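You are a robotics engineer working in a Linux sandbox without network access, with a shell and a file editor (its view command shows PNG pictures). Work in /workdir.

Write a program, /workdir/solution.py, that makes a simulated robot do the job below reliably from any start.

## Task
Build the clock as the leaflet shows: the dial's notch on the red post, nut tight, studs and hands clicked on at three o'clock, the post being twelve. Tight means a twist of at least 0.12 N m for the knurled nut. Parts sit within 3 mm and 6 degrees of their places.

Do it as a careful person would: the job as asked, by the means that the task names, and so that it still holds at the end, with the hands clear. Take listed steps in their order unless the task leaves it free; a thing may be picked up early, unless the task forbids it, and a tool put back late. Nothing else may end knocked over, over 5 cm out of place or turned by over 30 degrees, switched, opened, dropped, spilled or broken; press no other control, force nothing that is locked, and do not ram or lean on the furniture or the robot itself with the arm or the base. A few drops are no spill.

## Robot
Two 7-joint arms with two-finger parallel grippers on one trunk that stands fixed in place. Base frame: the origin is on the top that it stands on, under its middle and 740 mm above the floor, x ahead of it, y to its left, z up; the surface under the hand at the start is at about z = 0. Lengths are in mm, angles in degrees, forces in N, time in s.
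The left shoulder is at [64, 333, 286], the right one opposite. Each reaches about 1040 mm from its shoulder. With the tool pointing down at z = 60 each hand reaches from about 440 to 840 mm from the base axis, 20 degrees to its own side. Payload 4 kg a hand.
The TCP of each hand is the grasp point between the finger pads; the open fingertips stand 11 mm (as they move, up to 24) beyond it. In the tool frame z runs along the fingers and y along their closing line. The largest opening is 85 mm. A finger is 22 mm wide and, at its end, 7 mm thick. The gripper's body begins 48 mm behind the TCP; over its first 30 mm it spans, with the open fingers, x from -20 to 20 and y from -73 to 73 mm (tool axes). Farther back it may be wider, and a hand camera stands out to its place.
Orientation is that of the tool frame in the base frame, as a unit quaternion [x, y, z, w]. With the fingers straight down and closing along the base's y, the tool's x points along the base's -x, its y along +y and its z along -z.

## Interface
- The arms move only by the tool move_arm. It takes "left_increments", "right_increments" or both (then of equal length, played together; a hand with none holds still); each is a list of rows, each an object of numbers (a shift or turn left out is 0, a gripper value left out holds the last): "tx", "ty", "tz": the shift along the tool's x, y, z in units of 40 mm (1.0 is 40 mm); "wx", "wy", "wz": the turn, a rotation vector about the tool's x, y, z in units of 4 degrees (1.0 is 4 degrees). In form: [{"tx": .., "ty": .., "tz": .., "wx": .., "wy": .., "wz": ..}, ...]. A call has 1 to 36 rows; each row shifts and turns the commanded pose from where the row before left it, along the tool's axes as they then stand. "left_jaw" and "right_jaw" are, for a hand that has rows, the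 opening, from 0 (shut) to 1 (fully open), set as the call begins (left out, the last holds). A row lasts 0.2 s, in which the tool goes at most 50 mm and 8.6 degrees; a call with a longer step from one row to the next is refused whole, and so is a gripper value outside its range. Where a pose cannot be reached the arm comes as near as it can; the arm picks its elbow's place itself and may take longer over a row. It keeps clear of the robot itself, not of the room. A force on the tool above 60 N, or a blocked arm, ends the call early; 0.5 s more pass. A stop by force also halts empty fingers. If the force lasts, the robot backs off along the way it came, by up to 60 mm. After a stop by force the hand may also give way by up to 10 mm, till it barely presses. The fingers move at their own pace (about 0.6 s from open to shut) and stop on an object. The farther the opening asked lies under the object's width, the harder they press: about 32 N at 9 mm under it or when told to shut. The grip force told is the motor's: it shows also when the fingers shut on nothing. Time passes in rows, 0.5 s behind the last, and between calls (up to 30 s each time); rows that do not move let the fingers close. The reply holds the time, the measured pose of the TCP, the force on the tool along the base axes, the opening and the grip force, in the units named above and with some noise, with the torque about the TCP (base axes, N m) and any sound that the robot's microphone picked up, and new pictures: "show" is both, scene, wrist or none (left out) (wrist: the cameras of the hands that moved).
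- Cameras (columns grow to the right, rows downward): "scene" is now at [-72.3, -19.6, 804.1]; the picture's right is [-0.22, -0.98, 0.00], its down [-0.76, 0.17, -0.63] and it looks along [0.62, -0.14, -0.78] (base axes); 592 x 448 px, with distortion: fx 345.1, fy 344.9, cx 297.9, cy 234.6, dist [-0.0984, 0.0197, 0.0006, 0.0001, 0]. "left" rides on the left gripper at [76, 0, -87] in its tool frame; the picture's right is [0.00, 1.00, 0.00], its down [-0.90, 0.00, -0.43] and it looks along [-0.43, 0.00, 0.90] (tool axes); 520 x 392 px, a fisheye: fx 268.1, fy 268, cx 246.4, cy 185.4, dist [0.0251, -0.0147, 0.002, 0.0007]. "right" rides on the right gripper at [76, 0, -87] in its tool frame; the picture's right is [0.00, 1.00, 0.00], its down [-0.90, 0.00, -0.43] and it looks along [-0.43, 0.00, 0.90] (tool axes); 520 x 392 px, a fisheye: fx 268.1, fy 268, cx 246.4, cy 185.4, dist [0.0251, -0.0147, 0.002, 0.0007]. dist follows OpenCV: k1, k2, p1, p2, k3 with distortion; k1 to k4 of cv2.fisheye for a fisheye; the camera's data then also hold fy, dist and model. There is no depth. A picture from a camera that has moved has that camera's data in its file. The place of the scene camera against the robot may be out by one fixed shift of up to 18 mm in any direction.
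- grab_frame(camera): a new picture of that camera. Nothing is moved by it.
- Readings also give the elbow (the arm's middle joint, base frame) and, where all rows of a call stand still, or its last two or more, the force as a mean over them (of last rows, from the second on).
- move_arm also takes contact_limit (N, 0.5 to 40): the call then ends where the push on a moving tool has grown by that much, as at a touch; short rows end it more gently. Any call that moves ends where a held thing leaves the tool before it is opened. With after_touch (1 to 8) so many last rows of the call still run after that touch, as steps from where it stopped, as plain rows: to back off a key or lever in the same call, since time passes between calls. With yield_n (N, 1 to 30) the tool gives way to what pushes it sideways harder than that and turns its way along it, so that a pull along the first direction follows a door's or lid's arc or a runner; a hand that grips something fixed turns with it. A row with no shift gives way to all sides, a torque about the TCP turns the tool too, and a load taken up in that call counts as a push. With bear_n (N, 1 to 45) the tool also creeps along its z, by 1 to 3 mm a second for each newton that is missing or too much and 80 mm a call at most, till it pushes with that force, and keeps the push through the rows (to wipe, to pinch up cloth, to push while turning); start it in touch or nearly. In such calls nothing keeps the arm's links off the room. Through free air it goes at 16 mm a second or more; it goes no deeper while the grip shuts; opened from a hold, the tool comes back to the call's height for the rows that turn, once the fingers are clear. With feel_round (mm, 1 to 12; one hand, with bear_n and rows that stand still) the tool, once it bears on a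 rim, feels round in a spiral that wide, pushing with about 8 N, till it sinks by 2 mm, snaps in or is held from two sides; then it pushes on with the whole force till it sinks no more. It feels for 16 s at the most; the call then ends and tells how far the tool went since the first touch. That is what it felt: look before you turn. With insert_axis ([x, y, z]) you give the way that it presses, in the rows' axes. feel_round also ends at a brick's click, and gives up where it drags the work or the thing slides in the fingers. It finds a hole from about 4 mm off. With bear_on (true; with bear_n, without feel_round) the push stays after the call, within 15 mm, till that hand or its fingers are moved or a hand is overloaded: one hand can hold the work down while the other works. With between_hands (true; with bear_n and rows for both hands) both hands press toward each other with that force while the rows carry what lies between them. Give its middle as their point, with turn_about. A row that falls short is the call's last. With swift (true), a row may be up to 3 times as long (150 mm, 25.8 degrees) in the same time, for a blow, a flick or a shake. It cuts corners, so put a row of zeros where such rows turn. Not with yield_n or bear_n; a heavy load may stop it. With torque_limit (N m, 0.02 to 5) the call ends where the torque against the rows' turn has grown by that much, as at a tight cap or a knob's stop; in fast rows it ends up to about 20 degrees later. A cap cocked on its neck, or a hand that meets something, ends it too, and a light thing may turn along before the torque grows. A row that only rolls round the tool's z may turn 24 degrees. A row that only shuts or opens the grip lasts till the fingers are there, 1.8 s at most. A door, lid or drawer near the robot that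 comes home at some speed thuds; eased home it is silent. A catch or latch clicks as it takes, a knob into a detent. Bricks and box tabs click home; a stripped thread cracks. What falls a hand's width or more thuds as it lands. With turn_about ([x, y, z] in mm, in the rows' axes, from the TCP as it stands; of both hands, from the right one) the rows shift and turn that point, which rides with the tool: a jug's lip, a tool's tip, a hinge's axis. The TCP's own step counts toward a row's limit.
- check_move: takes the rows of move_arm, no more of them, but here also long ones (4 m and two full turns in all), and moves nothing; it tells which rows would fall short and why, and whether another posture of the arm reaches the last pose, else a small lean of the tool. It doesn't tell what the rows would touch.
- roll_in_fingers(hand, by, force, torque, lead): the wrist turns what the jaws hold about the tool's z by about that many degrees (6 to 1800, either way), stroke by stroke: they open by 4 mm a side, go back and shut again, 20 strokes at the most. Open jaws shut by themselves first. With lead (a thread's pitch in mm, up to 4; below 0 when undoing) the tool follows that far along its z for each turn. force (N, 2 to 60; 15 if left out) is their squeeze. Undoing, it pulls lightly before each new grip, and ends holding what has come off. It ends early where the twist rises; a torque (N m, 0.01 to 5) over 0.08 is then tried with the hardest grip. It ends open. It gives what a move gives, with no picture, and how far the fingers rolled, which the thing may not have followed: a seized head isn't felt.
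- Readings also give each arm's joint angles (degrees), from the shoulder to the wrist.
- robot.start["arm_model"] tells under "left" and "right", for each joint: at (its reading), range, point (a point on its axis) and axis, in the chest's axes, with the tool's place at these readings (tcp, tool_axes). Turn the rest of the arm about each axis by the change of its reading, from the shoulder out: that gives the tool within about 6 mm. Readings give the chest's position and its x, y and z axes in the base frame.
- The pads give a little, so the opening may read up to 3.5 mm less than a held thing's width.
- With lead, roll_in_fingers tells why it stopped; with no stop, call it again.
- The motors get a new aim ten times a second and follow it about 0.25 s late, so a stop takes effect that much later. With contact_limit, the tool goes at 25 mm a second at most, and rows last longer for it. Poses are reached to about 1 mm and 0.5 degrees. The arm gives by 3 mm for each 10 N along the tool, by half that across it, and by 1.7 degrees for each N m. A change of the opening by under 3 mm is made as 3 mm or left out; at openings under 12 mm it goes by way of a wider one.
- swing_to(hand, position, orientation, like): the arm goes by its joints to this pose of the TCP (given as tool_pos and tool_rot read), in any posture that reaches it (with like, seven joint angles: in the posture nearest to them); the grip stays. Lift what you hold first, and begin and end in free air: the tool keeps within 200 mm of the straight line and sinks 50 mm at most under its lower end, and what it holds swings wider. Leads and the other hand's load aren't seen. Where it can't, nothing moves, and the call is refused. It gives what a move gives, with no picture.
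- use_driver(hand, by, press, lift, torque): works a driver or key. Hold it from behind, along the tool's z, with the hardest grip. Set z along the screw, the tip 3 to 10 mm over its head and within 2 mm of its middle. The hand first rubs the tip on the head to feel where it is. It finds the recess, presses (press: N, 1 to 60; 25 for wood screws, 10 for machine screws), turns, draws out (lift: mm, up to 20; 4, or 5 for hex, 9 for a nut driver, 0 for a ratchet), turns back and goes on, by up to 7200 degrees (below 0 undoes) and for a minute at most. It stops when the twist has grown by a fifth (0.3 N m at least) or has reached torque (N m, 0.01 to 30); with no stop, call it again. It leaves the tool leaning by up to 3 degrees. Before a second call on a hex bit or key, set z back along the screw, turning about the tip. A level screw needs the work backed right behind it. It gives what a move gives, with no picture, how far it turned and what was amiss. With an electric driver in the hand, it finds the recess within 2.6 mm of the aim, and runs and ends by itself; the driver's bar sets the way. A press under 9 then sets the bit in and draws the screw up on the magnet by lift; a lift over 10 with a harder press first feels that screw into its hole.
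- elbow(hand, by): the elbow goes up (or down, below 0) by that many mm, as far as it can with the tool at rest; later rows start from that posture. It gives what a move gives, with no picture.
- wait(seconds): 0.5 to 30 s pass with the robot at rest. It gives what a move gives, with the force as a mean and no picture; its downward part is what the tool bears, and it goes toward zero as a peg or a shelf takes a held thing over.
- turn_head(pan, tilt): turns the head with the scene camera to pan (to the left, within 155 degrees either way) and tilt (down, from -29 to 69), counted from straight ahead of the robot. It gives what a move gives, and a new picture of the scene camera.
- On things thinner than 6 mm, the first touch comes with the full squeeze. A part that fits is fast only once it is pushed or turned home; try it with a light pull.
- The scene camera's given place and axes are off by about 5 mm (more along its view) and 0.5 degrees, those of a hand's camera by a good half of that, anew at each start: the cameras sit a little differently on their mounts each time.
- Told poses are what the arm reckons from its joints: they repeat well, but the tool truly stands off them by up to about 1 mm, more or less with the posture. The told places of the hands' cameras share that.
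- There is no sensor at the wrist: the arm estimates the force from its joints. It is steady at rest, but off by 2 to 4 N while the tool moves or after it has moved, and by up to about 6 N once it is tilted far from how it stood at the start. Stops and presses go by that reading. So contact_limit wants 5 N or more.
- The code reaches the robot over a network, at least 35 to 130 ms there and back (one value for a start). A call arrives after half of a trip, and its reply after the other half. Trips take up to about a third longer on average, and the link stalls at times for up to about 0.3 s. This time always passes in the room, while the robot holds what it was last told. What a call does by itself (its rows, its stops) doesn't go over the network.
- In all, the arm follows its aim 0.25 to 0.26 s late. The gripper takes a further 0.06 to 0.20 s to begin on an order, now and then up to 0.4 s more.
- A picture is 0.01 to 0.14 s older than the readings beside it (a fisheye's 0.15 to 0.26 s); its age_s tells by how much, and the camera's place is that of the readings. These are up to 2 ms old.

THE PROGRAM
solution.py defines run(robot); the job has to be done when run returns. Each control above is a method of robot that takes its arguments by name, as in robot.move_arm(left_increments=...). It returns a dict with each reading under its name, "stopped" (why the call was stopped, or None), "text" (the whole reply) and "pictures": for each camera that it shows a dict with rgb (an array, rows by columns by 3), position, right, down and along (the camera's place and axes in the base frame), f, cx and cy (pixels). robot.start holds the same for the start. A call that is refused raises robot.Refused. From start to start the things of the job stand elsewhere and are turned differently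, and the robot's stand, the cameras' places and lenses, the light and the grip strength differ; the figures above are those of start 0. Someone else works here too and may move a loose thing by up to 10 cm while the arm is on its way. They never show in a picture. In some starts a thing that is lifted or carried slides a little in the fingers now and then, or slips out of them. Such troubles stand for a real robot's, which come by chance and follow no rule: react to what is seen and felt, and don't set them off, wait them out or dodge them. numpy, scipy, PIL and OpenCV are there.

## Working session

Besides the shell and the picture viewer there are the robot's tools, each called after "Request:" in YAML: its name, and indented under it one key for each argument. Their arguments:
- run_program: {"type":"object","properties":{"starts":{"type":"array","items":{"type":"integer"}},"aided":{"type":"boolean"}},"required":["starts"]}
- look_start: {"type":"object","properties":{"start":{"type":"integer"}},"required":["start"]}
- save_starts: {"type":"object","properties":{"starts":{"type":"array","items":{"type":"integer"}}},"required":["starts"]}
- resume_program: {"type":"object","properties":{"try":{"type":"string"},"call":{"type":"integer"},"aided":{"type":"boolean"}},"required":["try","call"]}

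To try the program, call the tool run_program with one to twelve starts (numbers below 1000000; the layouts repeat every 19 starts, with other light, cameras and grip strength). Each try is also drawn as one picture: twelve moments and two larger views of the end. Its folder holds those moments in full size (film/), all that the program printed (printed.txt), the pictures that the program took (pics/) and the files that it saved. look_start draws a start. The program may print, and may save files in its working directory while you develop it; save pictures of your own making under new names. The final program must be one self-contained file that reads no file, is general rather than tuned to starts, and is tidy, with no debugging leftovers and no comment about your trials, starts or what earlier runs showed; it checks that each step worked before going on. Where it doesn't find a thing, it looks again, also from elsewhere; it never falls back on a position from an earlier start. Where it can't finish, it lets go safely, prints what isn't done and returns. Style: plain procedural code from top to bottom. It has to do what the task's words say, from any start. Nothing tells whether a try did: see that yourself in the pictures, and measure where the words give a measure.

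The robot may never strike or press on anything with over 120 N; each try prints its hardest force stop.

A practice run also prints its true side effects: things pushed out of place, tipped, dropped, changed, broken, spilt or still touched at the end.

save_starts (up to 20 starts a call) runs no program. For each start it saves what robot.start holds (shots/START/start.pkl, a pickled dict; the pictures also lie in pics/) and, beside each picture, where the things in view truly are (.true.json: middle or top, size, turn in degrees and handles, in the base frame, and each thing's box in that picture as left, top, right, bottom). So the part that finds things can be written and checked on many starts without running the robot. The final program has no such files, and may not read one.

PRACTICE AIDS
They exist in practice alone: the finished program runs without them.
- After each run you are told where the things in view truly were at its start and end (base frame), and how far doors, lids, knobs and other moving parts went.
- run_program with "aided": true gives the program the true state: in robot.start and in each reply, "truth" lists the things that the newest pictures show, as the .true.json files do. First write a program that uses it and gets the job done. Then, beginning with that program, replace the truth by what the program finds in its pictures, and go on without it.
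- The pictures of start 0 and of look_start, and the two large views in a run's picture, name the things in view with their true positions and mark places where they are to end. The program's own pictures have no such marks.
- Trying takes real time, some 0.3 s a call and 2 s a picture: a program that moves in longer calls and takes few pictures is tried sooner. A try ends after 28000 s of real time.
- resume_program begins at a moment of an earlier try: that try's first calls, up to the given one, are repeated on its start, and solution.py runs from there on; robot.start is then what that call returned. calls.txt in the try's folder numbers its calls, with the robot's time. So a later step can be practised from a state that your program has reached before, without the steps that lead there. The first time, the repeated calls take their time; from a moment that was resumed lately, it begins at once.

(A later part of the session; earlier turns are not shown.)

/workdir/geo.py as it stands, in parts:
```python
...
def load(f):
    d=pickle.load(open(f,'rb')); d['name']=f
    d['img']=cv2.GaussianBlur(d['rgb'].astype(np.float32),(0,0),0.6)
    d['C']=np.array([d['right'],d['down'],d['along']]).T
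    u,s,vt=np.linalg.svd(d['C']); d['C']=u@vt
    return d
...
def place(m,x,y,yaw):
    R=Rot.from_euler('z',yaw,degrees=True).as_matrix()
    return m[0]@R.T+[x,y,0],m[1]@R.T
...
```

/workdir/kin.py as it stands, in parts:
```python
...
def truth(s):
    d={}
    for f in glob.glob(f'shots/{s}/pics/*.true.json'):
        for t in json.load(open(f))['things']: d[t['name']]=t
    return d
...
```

View /workdir/v/a.png

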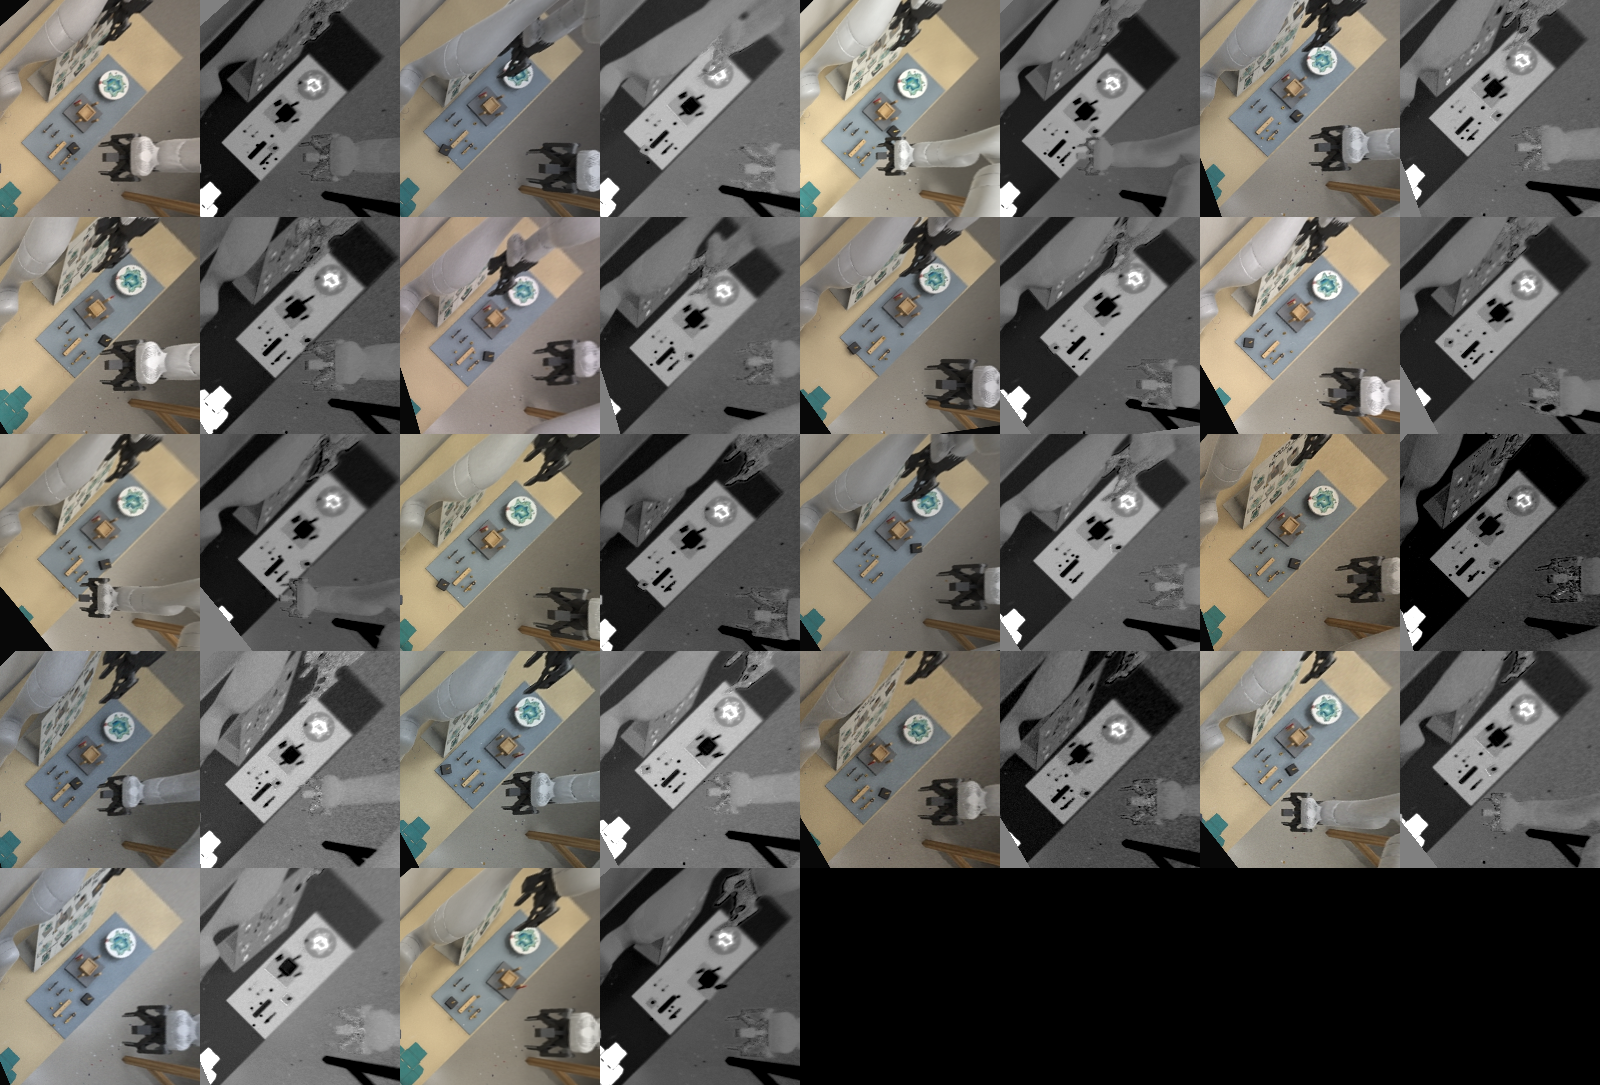

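```bash
cd /workdir; mkdir -p src; cat > src/a_core.py <<'E'
"""Builds the poured wall clock in its jig, in the leaflet's order.

Lengths are in mm, angles in degrees, forces in N. A "place" is [x, y, z, yaw] in the base frame.
"""
import cv2
import numpy as np
from scipy.ndimage import map_coordinates
from scipy.spatial.transform import Rotation

# The robot.
SHOULDER = {"right": np.array([60.0, -333.0]), "left": np.array([60.0, 333.0])}
UP = np.array([0.0, 0.0, 1.0])
TRAVEL_Z = 135.0            # TCP height at which a held part clears everything on the board

# Everything that the program knows while it runs.
known = {}


class Trouble(Exception):
    """A step that cannot be completed."""


# ---------------------------------------------------------------- geometry

def heading(angle):
    return np.array([np.cos(np.radians(angle)), np.sin(np.radians(angle)), 0.0])


def angle_of(vector):
    return np.degrees(np.arctan2(vector[1], vector[0]))


def wrap(angle, period=360.0):
    return (angle + period / 2) % period - period / 2


def turn(vector):
    """Rotation matrix of a rotation vector in degrees."""
    return Rotation.from_rotvec(vector, degrees=True).as_matrix()


def turn_vector(matrix):
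    return Rotation.from_matrix(matrix).as_rotvec(degrees=True)


def at(xy, z):
    return np.array([xy[0], xy[1], z], float)


def apart(a, b):
    return float(np.hypot(a[0] - b[0], a[1] - b[1]))


def to_base(place, points):
    return np.asarray(points, float) @ turn(UP * place[3]).T + place[:3]


def to_local(place, points):
    return (np.asarray(points, float) - place[:3]) @ turn(UP * place[3])


def downward(yaw, lean=0.0):
    """Tool pointing down, its camera looking along yaw, the fingers leaning that way by lean."""
    return turn(UP * yaw) @ turn([0.0, 180.0 - lean, 0.0])


# ---------------------------------------------------------------- moving the arms

def command(name, **arguments):
    known["reply"] = getattr(known["robot"], name)(**arguments)
    return known["reply"]


def pose(hand="right"):
    reply = known["reply"]
    return np.array(reply[hand + "_tool_pos"], float), Rotation.from_quat(reply[hand + "_tool_rot"]).as_matrix()


def gap(hand="right"):
    return known["reply"][hand + "_finger_gap"]


def force(hand="right"):
    return np.array(known["reply"][hand + "_ft_force"], float)


def tip_reach(opening):
    """How far the fingertips stand beyond the TCP at this opening."""
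    return np.sqrt(57.4 ** 2 - (opening / 2 - 5.4) ** 2) - 33.1


def follow(hand, poses, step=45.0, swing=8.0, still=0, jaw=None, **options):
    """Goes through the poses on straight lines, from the pose last commanded."""
    position, rotation = known["aim"][hand]
    rows = []
    for goal, goal_rotation in poses:
        spin = turn_vector(rotation.T @ goal_rotation)
        count = int(max(np.linalg.norm(goal - position) / step, np.linalg.norm(spin) / swing)) + 1
        for i in range(count):
            shift = (rotation @ turn(spin * i / count)).T @ (goal - position) / count
            values = np.r_[shift / 40, spin / count / 4]
            rows.append(dict(zip(("tx", "ty", "tz", "wx", "wy", "wz"), map(float, values))))
        position, rotation = np.array(goal, float), goal_rotation
    rows += [{}] * still
    if jaw is not None:
        options[hand + "_jaw"] = float(np.clip(jaw / 85, 0, 1))
    known["aim"][hand] = position, rotation
    for first in range(0, len(rows), 36):
        reply = command("move_arm", **{hand + "_increments": rows[first:first + 36]}, **options)
        if reply["stopped"]:
            known["aim"][hand] = pose(hand)
            break
    return reply


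def move(position, rotation=None, hand="right", **options):
    rotation = known["aim"][hand][1] if rotation is None else rotation
    return follow(hand, [(np.array(position, float), rotation)], **options)


def shift(vector, hand="right", **options):
    return move(known["aim"][hand][0] + vector, None, hand, **options)


def off_goal(position, rotation, hand="right"):
    now, now_rotation = pose(hand)
    return np.linalg.norm(now - position), np.linalg.norm(turn_vector(now_rotation.T @ rotation))


def set_jaw(opening, hand="right"):
    shift(np.zeros(3), hand, jaw=opening, still=2)


def roll_of(yaw, position, hand="right"):
    """The yaw of a downward tool against its arm; the wrist covers about 15 to 345 of it."""
    return (yaw - angle_of(position[:2] - SHOULDER[hand])) % 360


def travel(position, yaw, lean=0.0, hand="right", height=TRAVEL_Z, **options):
    """Takes the downward tool over everything to a new pose, rolling the way that the wrist allows."""
    start, rotation = known["aim"][hand]
    start_yaw = angle_of(rotation[:, 1]) - 90
    first, last = roll_of(start_yaw, start, hand), roll_of(yaw, position, hand)
    a, b = at(start, max(start[2], height)), at(position, max(position[2], height))
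    poses = [(a, rotation)] if a[2] > start[2] else []
    for part in (0.34, 0.67, 1.0):
        point = a + (b - a) * part
        way = angle_of(point[:2] - SHOULDER[hand]) + first + (last - first) * part
        poses.append((point, downward(way, lean * part)))
    if b[2] > position[2]:
        poses.append((np.array(position, float), downward(yaw, lean)))
    reply = follow(hand, poses, **options)
    distance, angle = off_goal(position, downward(yaw, lean), hand)
    if distance > 4 or angle > 2:
        known["aim"][hand] = pose(hand)
        return False
    return not reply["stopped"]


# ---------------------------------------------------------------- the cameras

def view_of(picture, camera):
    axes = np.array([picture["right"], picture["down"], picture["along"]], float).T
    view = dict(picture, camera=camera, axes=Rotation.from_matrix(axes).as_matrix())
    view["image"] = cv2.GaussianBlur(np.asarray(picture["rgb"], np.float32), (0, 0), 0.6)
    view["free"] = np.ones(view["image"].shape[:2], np.uint8)
    if camera != "scene":
        view["tool"], view["gap"] = pose(camera), gap(camera)
        mask_gripper(view)
    return view


def look(camera="right"):
    return view_of(known["robot"].grab_frame(camera=camera)["pictures"][camera], camera)


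def camera_pose(view):
    """The told pose of the camera, corrected by what was measured of its mount."""
    mount = view["mount"] if "mount" in view else known["mount"][view["camera"]]
    return view["position"] + view["axes"] @ mount[:3], view["axes"] @ turn(mount[3:])


def project(view, points):
    origin, axes = camera_pose(view)
    q, k = (np.asarray(points, float) - origin) @ axes, view["dist"]
    radius = np.maximum(np.hypot(q[..., 0], q[..., 1]), 1e-9)
    if view["model"] == "fisheye":
        bent = np.minimum(np.arctan2(radius, q[..., 2]), 1.6)
        bent = bent * np.polyval([k[3], k[2], k[1], k[0], 1], bent ** 2)
    else:
        bent = np.minimum(radius / np.maximum(q[..., 2], 1e-3), 3.0)
        bent = bent * np.polyval([k[1], k[0], 1], bent ** 2)
    scale = bent / radius
    return np.stack([view["f"] * scale * q[..., 0] + view["cx"], view["fy"] * scale * q[..., 1] + view["cy"]], -1)


def mask_gripper(view):
    """Marks the pixels that the gripper and the lens's rim hide."""
    position, rotation = view["tool"]
    half, tip = view["gap"] / 2, tip_reach(view["gap"])
    hidden = np.zeros_like(view["free"])
    boxes = [(-22, 22, -76, 76, -85, -45)]
    for side in (1, -1):
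        boxes.append((-12, 12, side * (half - 1), side * (half + 9), tip - 38, tip + 1))
        boxes.append((-12, 12, side * (half + 5), side * (half + 16), tip - 38, tip - 14))
        boxes.append((-20, 20, side * (half - 1), side * 76, -50, tip - 36))
    for box in boxes:
        corners = np.array(np.meshgrid(*[np.linspace(box[i], box[i + 1], 4) for i in (0, 2, 4)])).reshape(3, -1).T
        hull = cv2.convexHull(np.round(project(view, corners @ rotation.T + position)).astype(np.int32))
        cv2.fillConvexPoly(hidden, hull, 1)
    rows, columns = np.indices(hidden.shape)
    hidden[np.hypot(columns - view["cx"], rows - view["cy"]) > 285] = 1
    view["free"] = 1 - cv2.dilate(hidden, np.ones((7, 7), np.uint8))


def sample(image, pixels):
    return map_coordinates(image, [pixels[..., 1], pixels[..., 0]], order=1, mode="constant")


def top_view(view, image, middle, z, half, scale):
    """An image of this view as seen on the level z from above: rows along y, columns along x."""
    steps = np.arange(-half, half + scale / 2, scale)
    x, y = np.meshgrid(middle[0] + steps, middle[1] + steps)
    points = np.stack([x, y, np.full_like(x, z)], -1)
    pixels = project(view, points)
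    return sample(image, pixels), sample(view["free"].astype(np.float32), pixels) > 0.99, points


def match(view, image, middle, z, half, scale, pattern, size, yaws):
    """The place where pattern(x, y) lies best on the image, and how strongly it shows there.

    The pattern is +1 where the image should be high and -1 where it should be low."""
    top, seen, points = top_view(view, image, middle, z, half, scale)
    steps = np.arange(-int(size / scale), int(size / scale) + 1) * scale
    x, y = np.meshgrid(steps, steps)
    top, seen, best = (top * seen).astype(np.float32), seen.astype(np.float32), (None, -np.inf)
    for yaw in yaws:
        c, s, _ = heading(yaw)
        signs = pattern(c * x + s * y, c * y - s * x)
        score, share = 0.0, 1.0
        for sign in (1, -1):
            kernel = (signs == sign).astype(np.float32) / np.sum(signs == sign)
            weight = cv2.filter2D(seen, -1, kernel, borderType=cv2.BORDER_CONSTANT)
            score = score + sign * cv2.filter2D(top, -1, kernel, borderType=cv2.BORDER_CONSTANT) / np.maximum(weight, 0.01)
            share = np.minimum(share, weight)
        score = np.where(share > 0.55, score, -np.inf)
        index = np.unravel_index(np.argmax(score), score.shape)
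        if score[index] > best[1]:
            best = np.r_[points[index], yaw], float(score[index])
    return best


def in_box(x, y, half_x, half_y):
    return ((np.abs(x) <= half_x) & (np.abs(y) <= half_y)).astype(int)


def warmth(view):
    """Red over blue, as a logarithm: high on wood and brass, low on the blue board."""
    return np.log((view["image"][..., 0] + 8) / (view["image"][..., 2] + 8))

E
cat > src/dev.py <<'E'

# ---- development hooks
import pickle as _pk, time as _time
_look, _command = look, command
def look(camera="right"):
    v = _look(camera)
    n = known["npic"] = known.get("npic", 0) + 1
    d = {k: x for k, x in v.items() if k not in ("image", "free")}
    d["known"] = {k: x for k, x in known.items() if k not in ("robot", "reply")}
    import sys
    d["who"] = [sys._getframe(i).f_code.co_name for i in (1, 2)]
    _pk.dump(d, open("v%03d.pkl" % n, "wb"))
    known["ncall"] = known.get("ncall", 0) + 1
    print("   [%d] pic %d %s %s" % (known["ncall"], n, camera, d["who"]))
    return v
def command(name, **a):
    r = _command(name, **a)
    known["ncall"] = known.get("ncall", 0) + 1
    h = "left" if ("left_increments" in a or a.get("hand") == "left") else "right"
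    opts = {k: (len(x) if k.endswith("increments") else (round(x, 2) if isinstance(x, float) else x)) for k, x in a.items() if k not in ("position", "orientation", "like")}
    extra = {k: x for k, x in r.items() if not k.startswith(("left", "right", "chest", "head")) and k not in ("text", "pictures", "t", "stopped", "truth")}
    print("   [%d] t%.0f %s %s p%s F%s gap%s %s %s" % (known["ncall"], r["t"], name, str(opts).replace("'", "").replace("_increments", ""), r[h + "_tool_pos"], r[h + "_ft_force"], r[h + "_finger_gap"], (r["stopped"] or "")[:150], str(extra)[:400] if extra else ""))
    return r
E
cat > e1.py <<'E'
def run(robot):
    known.update(robot=robot,reply=robot.start,mount={c:np.zeros(6) for c in ('left','right','scene')})
    known['aim']={h:pose(h) for h in ('left','right')}
    move(at(pose()[0],370)); move([330,220,380],hand='left')
    v=look('scene')
    b,sc=match(v,-np.clip(warmth(v),-0.8,0.8),[650,-300],6,750,6,lambda x,y:2*in_box(x,y,380,167)-in_box(x,y,410,197)-in_box(x,y,340,127),460,np.arange(46,226,2))
    print('board',b,sc)
    yaw=b[3]-90
    travel(to_base(b,[100,0,310]),yaw,still=2); look()
    T={}
    def tr():
        r=robot.grab_frame(camera='scene')
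        for t in r['truth']: T[(t['name'],tuple(t['centre']))]=t
    for t in robot.start['truth']: T[(t['name'],tuple(t['centre']))]=t
    j=[t for t in T.values() if t['name']=='clock jig'][0]; jc=np.array(j['centre'])-6*heading(j['yaw']+90)
    for dy,z in ((0,150),(90,110),(180,100),(270,130)):
        y=yaw+dy; print(travel(at(jc,z)+heading(y)*(10-0.4*(z-110)),y,still=2)); look()
    for dy in (180,0):
        y=yaw+dy; print(travel(to_base(b,[270,-10,170]),y,still=2)); look()
    for t in T.values():
        if t['name'] in('clock jig','leaflet','clock work board'): continue
        c=np.array(t['centre'])
        if t['name']=='poured dial':
            y=angle_of(c[:2]-SHOULDER['right'])+30
            print(travel(at(c,130)-heading(y)*70,y,25,still=2)); look(); continue
        for y in ((yaw,yaw+130) if t['name']=='hour stud' else (yaw+40,)):
            print(t['name'],travel(at(c,95 if t['name']=='clock movement' else 75),y,still=2,height=110,jaw=85 if t['name']=='clock movement' else 30)); look()
    _pk.dump(T,open('truth.pkl','wb'))
E
cat src/a_core.py src/dev.py e1.py > solution.py; python3 - <<'E'
exec(open('/workdir/src/a_core.py').read())
import pickle,time
from kin import truth
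known['mount']={'scene':np.zeros(6)}
print(downward(0,30)[:,2],tip_reach(np.array([0,12,22,56,85.])))
for s in [0,1,2]+list(range(4,19)):
    v=view_of(pickle.load(open(f'shots/{s}/start.pkl','rb'))['pictures']['scene'],'scene'); t=time.time()
    b,sc=match(v,-np.clip(warmth(v),-0.8,0.8),[650,-300],6,750,6,lambda x,y:2*in_box(x,y,380,167)-in_box(x,y,410,197)-in_box(x,y,340,127),460,np.arange(46,226,2))
    print(s,b,round(sc,2),truth(s).get('clock work board',{}).get('centre'),round(time.time()-t,1))
E
```

```text
[ 0.5        0.        -0.8660254] [24.04542851 24.29686403 24.02617614 19.66362383 10.69897259]
0 [ 608. -300.    6.  134.] 0.31 [603.0, -309.0, 18.0] 1.2
1 [ 620. -366.    6.  136.] 0.25 [629.0, -346.0, 18.0] 1.2
2 [ 602. -312.    6.  134.] 0.28 [611.0, -320.0, 18.0] 1.2
4 [ 650. -444.    6.  134.] 0.31 [665.0, -452.0, 18.0] 1.2
5 [ 698. -426.    6.  134.] 0.29 None 1.2
6 [ 656. -366.    6.  136.] 0.26 [659.0, -364.0, 18.0] 1.2
7 [ 722. -432.    6.  134.] 0.29 [728.0, -436.0, 18.0] 1.2
8 [ 686. -402.    6.  136.] 0.27 [700.0, -417.0, 18.0] 1.3
9 [ 710. -402.    6.  136.] 0.29 [700.0, -417.0, 18.0] 1.2
10 [ 638. -342.    6.  136.] 0.31 [624.0, -334.0, 18.0] 1.3
11 [ 680. -396.    6.  134.] 0.3 [686.0, -395.0, 18.0] 1.3
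12 [ 656. -408.    6.  134.] 0.31 None 1.3
13 [ 632. -354.    6.  136.] 0.33 [629.0, -346.0, 18.0] 1.3
14 [ 692. -438.    6.  136.] 0.3 [700.0, -417.0, 18.0] 1.3
15 [ 626. -342.    6.  134.] 0.29 None 1.3
16 [ 674. -456.    6.  136.] 0.3 [665.0, -452.0, 18.0] 1.4
17 [ 638. -360.    6.  136.] 0.3 None 1.3
18 [ 668. -378.    6.  136.] 0.29 [665.0, -382.0, 18.0] 1.3
```

```bash
cd /workdir && ls && cat src/a_core.py && cat src/dev.py && cat e1.py
```

```text
b1.py
cal0.npy
e1.py
geo.py
k1.py
kin.py
lib0.py
m1.py
m2.py
m3.py
m4.py
m5.py
mont.py
pics
runs
shots
solution.py
src
start0
v
"""Builds the poured wall clock in its jig, in the leaflet's order.

Lengths are in mm, angles in degrees, forces in N. A "place" is [x, y, z, yaw] in the base frame.
"""
import cv2
import numpy as np
from scipy.ndimage import map_coordinates
from scipy.spatial.transform import Rotation

# The robot.
SHOULDER = {"right": np.array([60.0, -333.0]), "left": np.array([60.0, 333.0])}
UP = np.array([0.0, 0.0, 1.0])
TRAVEL_Z = 135.0            # TCP height at which a held part clears everything on the board

# Everything that the program knows while it runs.
known = {}


class Trouble(Exception):
    """A step that cannot be completed."""


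# ---------------------------------------------------------------- geometry

def heading(angle):
    return np.array([np.cos(np.radians(angle)), np.sin(np.radians(angle)), 0.0])


def angle_of(vector):
    return np.degrees(np.arctan2(vector[1], vector[0]))


def wrap(angle, period=360.0):
    return (angle + period / 2) % period - period / 2


def turn(vector):
    """Rotation matrix of a rotation vector in degrees."""
    return Rotation.from_rotvec(vector, degrees=True).as_matrix()


def turn_vector(matrix):
    return Rotation.from_matrix(matrix).as_rotvec(degrees=True)


def at(xy, z):
    return np.array([xy[0], xy[1], z], float)


def apart(a, b):
    return float(np.hypot(a[0] - b[0], a[1] - b[1]))


def to_base(place, points):
    return np.asarray(points, float) @ turn(UP * place[3]).T + place[:3]


def to_local(place, points):
    return (np.asarray(points, float) - place[:3]) @ turn(UP * place[3])


def downward(yaw, lean=0.0):
    """Tool pointing down, its camera looking along yaw, the fingers leaning that way by lean."""
    return turn(UP * yaw) @ turn([0.0, 180.0 - lean, 0.0])


# ---------------------------------------------------------------- moving the arms

def command(name, **arguments):
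    known["reply"] = getattr(known["robot"], name)(**arguments)
    return known["reply"]


def pose(hand="right"):
    reply = known["reply"]
    return np.array(reply[hand + "_tool_pos"], float), Rotation.from_quat(reply[hand + "_tool_rot"]).as_matrix()


def gap(hand="right"):
    return known["reply"][hand + "_finger_gap"]


def force(hand="right"):
    return np.array(known["reply"][hand + "_ft_force"], float)


def tip_reach(opening):
    """How far the fingertips stand beyond the TCP at this opening."""
    return np.sqrt(57.4 ** 2 - (opening / 2 - 5.4) ** 2) - 33.1


def follow(hand, poses, step=45.0, swing=8.0, still=0, jaw=None, **options):
    """Goes through the poses on straight lines, from the pose last commanded."""
    position, rotation = known["aim"][hand]
    rows = []
    for goal, goal_rotation in poses:
        spin = turn_vector(rotation.T @ goal_rotation)
        count = int(max(np.linalg.norm(goal - position) / step, np.linalg.norm(spin) / swing)) + 1
        for i in range(count):
            shift = (rotation @ turn(spin * i / count)).T @ (goal - position) / count
            values = np.r_[shift / 40, spin / count / 4]
            rows.append(dict(zip(("tx", "ty", "tz", "wx", "wy", "wz"), map(float, values))))
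        position, rotation = np.array(goal, float), goal_rotation
    rows += [{}] * still
    if jaw is not None:
        options[hand + "_jaw"] = float(np.clip(jaw / 85, 0, 1))
    known["aim"][hand] = position, rotation
    for first in range(0, len(rows), 36):
        reply = command("move_arm", **{hand + "_increments": rows[first:first + 36]}, **options)
        if reply["stopped"]:
            known["aim"][hand] = pose(hand)
            break
    return reply


def move(position, rotation=None, hand="right", **options):
    rotation = known["aim"][hand][1] if rotation is None else rotation
    return follow(hand, [(np.array(position, float), rotation)], **options)


def shift(vector, hand="right", **options):
    return move(known["aim"][hand][0] + vector, None, hand, **options)


def off_goal(position, rotation, hand="right"):
    now, now_rotation = pose(hand)
    return np.linalg.norm(now - position), np.linalg.norm(turn_vector(now_rotation.T @ rotation))


def set_jaw(opening, hand="right"):
    shift(np.zeros(3), hand, jaw=opening, still=2)


def roll_of(yaw, position, hand="right"):
    """The yaw of a downward tool against its arm; the wrist covers about 15 to 345 of it."""
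    return (yaw - angle_of(position[:2] - SHOULDER[hand])) % 360


def travel(position, yaw, lean=0.0, hand="right", height=TRAVEL_Z, **options):
    """Takes the downward tool over everything to a new pose, rolling the way that the wrist allows."""
    start, rotation = known["aim"][hand]
    start_yaw = angle_of(rotation[:, 1]) - 90
    first, last = roll_of(start_yaw, start, hand), roll_of(yaw, position, hand)
    a, b = at(start, max(start[2], height)), at(position, max(position[2], height))
    poses = [(a, rotation)] if a[2] > start[2] else []
    for part in (0.34, 0.67, 1.0):
        point = a + (b - a) * part
        way = angle_of(point[:2] - SHOULDER[hand]) + first + (last - first) * part
        poses.append((point, downward(way, lean * part)))
    if b[2] > position[2]:
        poses.append((np.array(position, float), downward(yaw, lean)))
    reply = follow(hand, poses, **options)
    distance, angle = off_goal(position, downward(yaw, lean), hand)
    if distance > 4 or angle > 2:
        known["aim"][hand] = pose(hand)
        return False
    return not reply["stopped"]


# ---------------------------------------------------------------- the cameras

def view_of(picture, camera):
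    axes = np.array([picture["right"], picture["down"], picture["along"]], float).T
    view = dict(picture, camera=camera, axes=Rotation.from_matrix(axes).as_matrix())
    view["image"] = cv2.GaussianBlur(np.asarray(picture["rgb"], np.float32), (0, 0), 0.6)
    view["free"] = np.ones(view["image"].shape[:2], np.uint8)
    if camera != "scene":
        view["tool"], view["gap"] = pose(camera), gap(camera)
        mask_gripper(view)
    return view


def look(camera="right"):
    return view_of(known["robot"].grab_frame(camera=camera)["pictures"][camera], camera)


def camera_pose(view):
    """The told pose of the camera, corrected by what was measured of its mount."""
    mount = view["mount"] if "mount" in view else known["mount"][view["camera"]]
    return view["position"] + view["axes"] @ mount[:3], view["axes"] @ turn(mount[3:])


def project(view, points):
    origin, axes = camera_pose(view)
    q, k = (np.asarray(points, float) - origin) @ axes, view["dist"]
    radius = np.maximum(np.hypot(q[..., 0], q[..., 1]), 1e-9)
    if view["model"] == "fisheye":
        bent = np.minimum(np.arctan2(radius, q[..., 2]), 1.6)
        bent = bent * np.polyval([k[3], k[2], k[1], k[0], 1], bent ** 2)
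    else:
        bent = np.minimum(radius / np.maximum(q[..., 2], 1e-3), 3.0)
        bent = bent * np.polyval([k[1], k[0], 1], bent ** 2)
    scale = bent / radius
    return np.stack([view["f"] * scale * q[..., 0] + view["cx"], view["fy"] * scale * q[..., 1] + view["cy"]], -1)


def mask_gripper(view):
    """Marks the pixels that the gripper and the lens's rim hide."""
    position, rotation = view["tool"]
    half, tip = view["gap"] / 2, tip_reach(view["gap"])
    hidden = np.zeros_like(view["free"])
    boxes = [(-22, 22, -76, 76, -85, -45)]
    for side in (1, -1):
        boxes.append((-12, 12, side * (half - 1), side * (half + 9), tip - 38, tip + 1))
        boxes.append((-12, 12, side * (half + 5), side * (half + 16), tip - 38, tip - 14))
        boxes.append((-20, 20, side * (half - 1), side * 76, -50, tip - 36))
    for box in boxes:
        corners = np.array(np.meshgrid(*[np.linspace(box[i], box[i + 1], 4) for i in (0, 2, 4)])).reshape(3, -1).T
        hull = cv2.convexHull(np.round(project(view, corners @ rotation.T + position)).astype(np.int32))
        cv2.fillConvexPoly(hidden, hull, 1)
    rows, columns = np.indices(hidden.shape)
    hidden[np.hypot(columns - view["cx"], rows - view["cy"]) > 285] = 1
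    view["free"] = 1 - cv2.dilate(hidden, np.ones((7, 7), np.uint8))


def sample(image, pixels):
    return map_coordinates(image, [pixels[..., 1], pixels[..., 0]], order=1, mode="constant")


def top_view(view, image, middle, z, half, scale):
    """An image of this view as seen on the level z from above: rows along y, columns along x."""
    steps = np.arange(-half, half + scale / 2, scale)
    x, y = np.meshgrid(middle[0] + steps, middle[1] + steps)
    points = np.stack([x, y, np.full_like(x, z)], -1)
    pixels = project(view, points)
    return sample(image, pixels), sample(view["free"].astype(np.float32), pixels) > 0.99, points


def match(view, image, middle, z, half, scale, pattern, size, yaws):
    """The place where pattern(x, y) lies best on the image, and how strongly it shows there.

    The pattern is +1 where the image should be high and -1 where it should be low."""
    top, seen, points = top_view(view, image, middle, z, half, scale)
    steps = np.arange(-int(size / scale), int(size / scale) + 1) * scale
    x, y = np.meshgrid(steps, steps)
    top, seen, best = (top * seen).astype(np.float32), seen.astype(np.float32), (None, -np.inf)
    for yaw in yaws:
        c, s, _ = heading(yaw)
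        signs = pattern(c * x + s * y, c * y - s * x)
        score, share = 0.0, 1.0
        for sign in (1, -1):
            kernel = (signs == sign).astype(np.float32) / np.sum(signs == sign)
            weight = cv2.filter2D(seen, -1, kernel, borderType=cv2.BORDER_CONSTANT)
            score = score + sign * cv2.filter2D(top, -1, kernel, borderType=cv2.BORDER_CONSTANT) / np.maximum(weight, 0.01)
            share = np.minimum(share, weight)
        score = np.where(share > 0.55, score, -np.inf)
        index = np.unravel_index(np.argmax(score), score.shape)
        if score[index] > best[1]:
            best = np.r_[points[index], yaw], float(score[index])
    return best


def in_box(x, y, half_x, half_y):
    return ((np.abs(x) <= half_x) & (np.abs(y) <= half_y)).astype(int)


def warmth(view):
    """Red over blue, as a logarithm: high on wood and brass, low on the blue board."""
    return np.log((view["image"][..., 0] + 8) / (view["image"][..., 2] + 8))


# ---- development hooks
import pickle as _pk, time as _time
_look, _command = look, command
def look(camera="right"):
    v = _look(camera)
    n = known["npic"] = known.get("npic", 0) + 1
    d = {k: x for k, x in v.items() if k not in ("image", "free")}
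    d["known"] = {k: x for k, x in known.items() if k not in ("robot", "reply")}
    import sys
    d["who"] = [sys._getframe(i).f_code.co_name for i in (1, 2)]
    _pk.dump(d, open("v%03d.pkl" % n, "wb"))
    known["ncall"] = known.get("ncall", 0) + 1
    print("   [%d] pic %d %s %s" % (known["ncall"], n, camera, d["who"]))
    return v
def command(name, **a):
    r = _command(name, **a)
    known["ncall"] = known.get("ncall", 0) + 1
    h = "left" if ("left_increments" in a or a.get("hand") == "left") else "right"
    opts = {k: (len(x) if k.endswith("increments") else (round(x, 2) if isinstance(x, float) else x)) for k, x in a.items() if k not in ("position", "orientation", "like")}
    extra = {k: x for k, x in r.items() if not k.startswith(("left", "right", "chest", "head")) and k not in ("text", "pictures", "t", "stopped", "truth")}
    print("   [%d] t%.0f %s %s p%s F%s gap%s %s %s" % (known["ncall"], r["t"], name, str(opts).replace("'", "").replace("_increments", ""), r[h + "_tool_pos"], r[h + "_ft_force"], r[h + "_finger_gap"], (r["stopped"] or "")[:150], str(extra)[:400] if extra else ""))
    return r
def run(robot):
    known.update(robot=robot,reply=robot.start,mount={c:np.zeros(6) for c in ('left','right','scene')})
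    known['aim']={h:pose(h) for h in ('left','right')}
    move(at(pose()[0],370)); move([330,220,380],hand='left')
    v=look('scene')
    b,sc=match(v,-np.clip(warmth(v),-0.8,0.8),[650,-300],6,750,6,lambda x,y:2*in_box(x,y,380,167)-in_box(x,y,410,197)-in_box(x,y,340,127),460,np.arange(46,226,2))
    print('board',b,sc)
    yaw=b[3]-90
    travel(to_base(b,[100,0,310]),yaw,still=2); look()
    T={}
    def tr():
        r=robot.grab_frame(camera='scene')
        for t in r['truth']: T[(t['name'],tuple(t['centre']))]=t
    for t in robot.start['truth']: T[(t['name'],tuple(t['centre']))]=t
    j=[t for t in T.values() if t['name']=='clock jig'][0]; jc=np.array(j['centre'])-6*heading(j['yaw']+90)
    for dy,z in ((0,150),(90,110),(180,100),(270,130)):
        y=yaw+dy; print(travel(at(jc,z)+heading(y)*(10-0.4*(z-110)),y,still=2)); look()
    for dy in (180,0):
        y=yaw+dy; print(travel(to_base(b,[270,-10,170]),y,still=2)); look()
    for t in T.values():
        if t['name'] in('clock jig','leaflet','clock work board'): continue
        c=np.array(t['centre'])
        if t['name']=='poured dial':
            y=angle_of(c[:2]-SHOULDER['right'])+30
            print(travel(at(c,130)-heading(y)*70,y,25,still=2)); look(); continue
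        for y in ((yaw,yaw+130) if t['name']=='hour stud' else (yaw+40,)):
            print(t['name'],travel(at(c,95 if t['name']=='clock movement' else 75),y,still=2,height=110,jaw=85 if t['name']=='clock movement' else 30)); look()
    _pk.dump(T,open('truth.pkl','wb'))
```

```bash
cd /workdir && cat geo.py && cat kin.py && cat mont.py
```

```text
import numpy as np, cv2, pickle
from scipy.spatial.transform import Rotation as Rot
from scipy.optimize import least_squares
from scipy.ndimage import map_coordinates
def load(f):
    d=pickle.load(open(f,'rb')); d['name']=f
    d['img']=cv2.GaussianBlur(d['rgb'].astype(np.float32),(0,0),0.6)
    d['C']=np.array([d['right'],d['down'],d['along']]).T
    u,s,vt=np.linalg.svd(d['C']); d['C']=u@vt
    return d
def campose(v,cal):
    return v['position']+v['C']@cal[:3], v['C']@Rot.from_rotvec(np.radians(cal[3:6])).as_matrix()
def proj(v,P,cal=np.zeros(6)):
    o,C=campose(v,cal); Q=(np.asarray(P,float)-o)@C
    r=np.hypot(Q[...,0],Q[...,1]); th=np.arctan2(r,Q[...,2]); k=v['dist']; t2=th*th
    s=th*(1+t2*(k[0]+t2*(k[1]+t2*(k[2]+t2*k[3]))))/np.maximum(r,1e-9)
    return np.stack([v['f']*s*Q[...,0]+v['cx'],v['fy']*s*Q[...,1]+v['cy']],-1)
def ray(v,uv,cal=np.zeros(6)):
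    o,C=campose(v,cal); uv=np.asarray(uv,float)
    a=(uv[...,0]-v['cx'])/v['f']; b=(uv[...,1]-v['cy'])/v['fy']; td=np.hypot(a,b); th=td.copy(); k=v['dist']
    for _ in range(8):
        t2=th*th; th=td/(1+t2*(k[0]+t2*(k[1]+t2*(k[2]+t2*k[3]))))
    s=np.sin(th)/np.maximum(td,1e-9)
    return o,np.stack([a*s,b*s,np.cos(th)],-1)@C.T
def hit(v,uv,z,cal=np.zeros(6)):
    o,d=ray(v,uv,cal); return o+d*((z-o[2])/d[...,2])[...,None]
def circle(c,r,n=40):
    a=np.linspace(0,2*np.pi,n,endpoint=False)
    return np.c_[c[0]+r*np.cos(a),c[1]+r*np.sin(a),np.full(n,c[2])],np.c_[-np.sin(a),np.cos(a),0*a]
def seg(a,b,n=12,m=0.08):
    a=np.array(a,float);b=np.array(b,float); t=np.linspace(m,1-m,n)[:,None]
    return a+(b-a)*t,np.tile((b-a)/np.linalg.norm(b-a),(n,1))
def cat(L): return np.vstack([l[0] for l in L]),np.vstack([l[1] for l in L])
def square(hx,hy,z,n=12,c=(0,0)):
    q=[(hx,-hy),(hx,hy),(-hx,hy),(-hx,-hy)]
    q=[(a+c[0],b+c[1],z) for a,b in q]
    return cat([seg(q[i],q[(i+1)%4],n) for i in range(4)])
def place(m,x,y,yaw):
    R=Rot.from_euler('z',yaw,degrees=True).as_matrix()
    return m[0]@R.T+[x,y,0],m[1]@R.T
def search(v,m,cal,w,thr=4):
    uv=proj(v,m[0],cal); t=proj(v,m[0]+0.1*m[1],cal)-uv; t/=np.linalg.norm(t,axis=1)[:,None]; n=np.c_[t[:,1],-t[:,0]]
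    s=np.arange(-w-.5,w+.51,0.25); X=uv[:,None]+n[:,None]*s[None,:,None]
    pr=np.stack([map_coordinates(v['img'][...,c],[X[...,1],X[...,0]],order=1,mode='nearest') for c in range(3)],-1)
    g=np.linalg.norm(pr[:,4:]-pr[:,:-4],axis=2); s=s[2:-2]
    i=g.argmax(1); ok=(i>0)&(i<len(s)-1); i=np.clip(i,1,len(s)-2); k=np.arange(len(i))
    a,b,c=g[k,i-1],g[k,i],g[k,i+1]; off=s[i]+0.25*0.5*(a-c)/np.minimum(a-2*b+c,-1e-6)
    ok&=(b>thr)&(uv[:,0]>3)&(uv[:,0]<516)&(uv[:,1]>3)&(uv[:,1]<v.get('ymax',222))
    return uv+n*off[:,None],n,ok
def bundle(items,x0,widths=(5,3,2,1.5),prior=None):
    x=np.array(x0,float)
    for w in widths:
        obs=[search(v,f(x),x[:6],w) for v,f in items]
        def res(x):
            r=[((proj(v,f(x)[0],x[:6])-o[0])*o[1]).sum(1)[o[2]] for (v,f),o in zip(items,obs)]
            r.append((x-x0)*0.02)
            return np.concatenate(r)
        s=least_squares(res,x,loss='cauchy',f_scale=0.4); x=s.x
    print('n',len(s.fun),'med',np.median(np.abs(s.fun)))
    return x
def draw(v,ms,cal,sc=3,box=(110,60,400,270)):
    im=cv2.resize(v['rgb'][:,:,::-1].copy(),None,fx=sc,fy=sc,interpolation=cv2.INTER_CUBIC)
    for m in ms:
        for u in (proj(v,m[0],cal)+.5)*sc-.5: cv2.circle(im,(int(round(u[0])),int(round(u[1]))),1,(0,255,0),-1)
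    return im[box[1]*sc:box[3]*sc,box[0]*sc:box[2]*sc]
def bundle2(items,x0,widths=(6,5,4,3,2,1.5,1.5),sig=(0.5,0.1),free=None):
    """items: (view, f(x)); x[:6] is the mount; each view also has its own small pose error."""
    views=[]; 
    for v,f in items:
        if not any(v is u for u in views): views.append(v)
    vi=[[u is v for u in views].index(True) for v,f in items]
    n=len(x0); x=np.r_[x0,np.zeros(6*len(views))]; W=np.tile([1/sig[0]]*3+[1/sig[1]]*3,len(views))
    pw=np.full(n,0.02) if free is None else np.where(free,0.02,1000.)
    for w in widths:
        cal=lambda x,i:x[:6]+x[n+6*i:n+6*i+6]
        obs=[search(v,f(x[:n]),cal(x,i),w) for (v,f),i in zip(items,vi)]
        def raw(x):
            c={}
            for v,f in items:
                if f not in c: c[f]=f(x[:n])[0]
            return np.concatenate([((proj(v,c[f],cal(x,i))-o[0])*o[1]).sum(1)[o[2]] for (v,f),o,i in zip(items,obs,vi)])
        for it in range(3):
            r=raw(x); wt=1/np.sqrt(1+(r/(0.3*w))**2)
            J=np.array([(raw(x+1e-3*e)-r)/1e-3 for e in np.eye(len(x))]).T
            D=np.r_[pw,W]
            x=x-np.linalg.lstsq(np.r_[J*wt[:,None],np.diag(D)],np.r_[r*wt,D*(x-np.r_[x0,0*W])],rcond=None)[0]
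    print('n',len(r),'med',np.median(np.abs(r)).round(3))
    return x[:n],x[n:].reshape(-1,6)
np.set_printoptions(linewidth=200,suppress=True)
import numpy as np, pickle, json, glob
from scipy.spatial.transform import Rotation as Rot
def fk(M,q,chest=(0,0,285.9)):
    R=np.eye(3); t=np.array(chest,float); P=[];A=[]
    for p,a,d in zip(M['point'],M['axis'],np.radians(np.array(q)-M['at'])):
        p=np.array(p);a=np.array(a)/np.linalg.norm(a); P.append(R@p+t); A.append(R@a)
        K=np.array([[0,-a[2],a[1]],[a[2],0,-a[0]],[-a[1],a[0],0]]); Q=np.eye(3)+np.sin(d)*K+(1-np.cos(d))*K@K
        t=t+R@(p-Q@p); R=R@Q
    return R@M['tcp']+t,R@np.array(M['tool_axes']).T,np.array(P),np.array(A)
def ik(M,p,R,q,n=60,margin=3):
    q=np.array(q,float); lo,hi=np.array(M['range']).T
    for i in range(n):
        t,Q,P,A=fk(M,q)
        e=np.r_[p-t,200*Rot.from_matrix(R@Q.T).as_rotvec()]
        if np.linalg.norm(e)<0.5: return q,True
        J=np.r_[np.cross(A,t-P).T,200*A.T]
        d=np.degrees(J.T@np.linalg.solve(J@J.T+100*np.eye(6),e))
        q=np.clip(q+d*min(1,20/np.abs(d).max()),lo+margin,hi-margin)
    return q,False
def truth(s):
    d={}
    for f in glob.glob(f'shots/{s}/pics/*.true.json'):
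        for t in json.load(open(f))['things']: d[t['name']]=t
    return d
def pinch(az,tilt,side):
    """tool pointing inward from azimuth az, tilt below the horizon, camera to one side"""
    a,t=np.radians([az,tilt]); z=np.array([-np.cos(a)*np.cos(t),-np.sin(a)*np.cos(t),-np.sin(t)])
    x=side*np.array([-np.sin(a),np.cos(a),0]); return np.c_[x,np.cross(z,x),z]
import sys, cv2, numpy as np
def mont(files,out,cols=3,scale=1.0):
    ims=[cv2.imread(f) if isinstance(f,str) else f for f in files]
    h=max(i.shape[0] for i in ims); w=max(i.shape[1] for i in ims)
    rows=(len(ims)+cols-1)//cols
    M=np.zeros((rows*h,cols*w,3),np.uint8)
    for k,i in enumerate(ims):
        M[k//cols*h:k//cols*h+i.shape[0],k%cols*w:k%cols*w+i.shape[1]]=i
        if isinstance(files[k],str): cv2.putText(M,files[k][-28:],(k%cols*w+3,k//cols*h+12),0,0.4,(0,255,255),1)
    if scale!=1: M=cv2.resize(M,None,fx=scale,fy=scale,interpolation=cv2.INTER_CUBIC if scale>1 else cv2.INTER_AREA)
    cv2.imwrite(out,M)
if __name__=='__main__':
    mont(sys.argv[4:],sys.argv[1],int(sys.argv[2]),float(sys.argv[3]))
```

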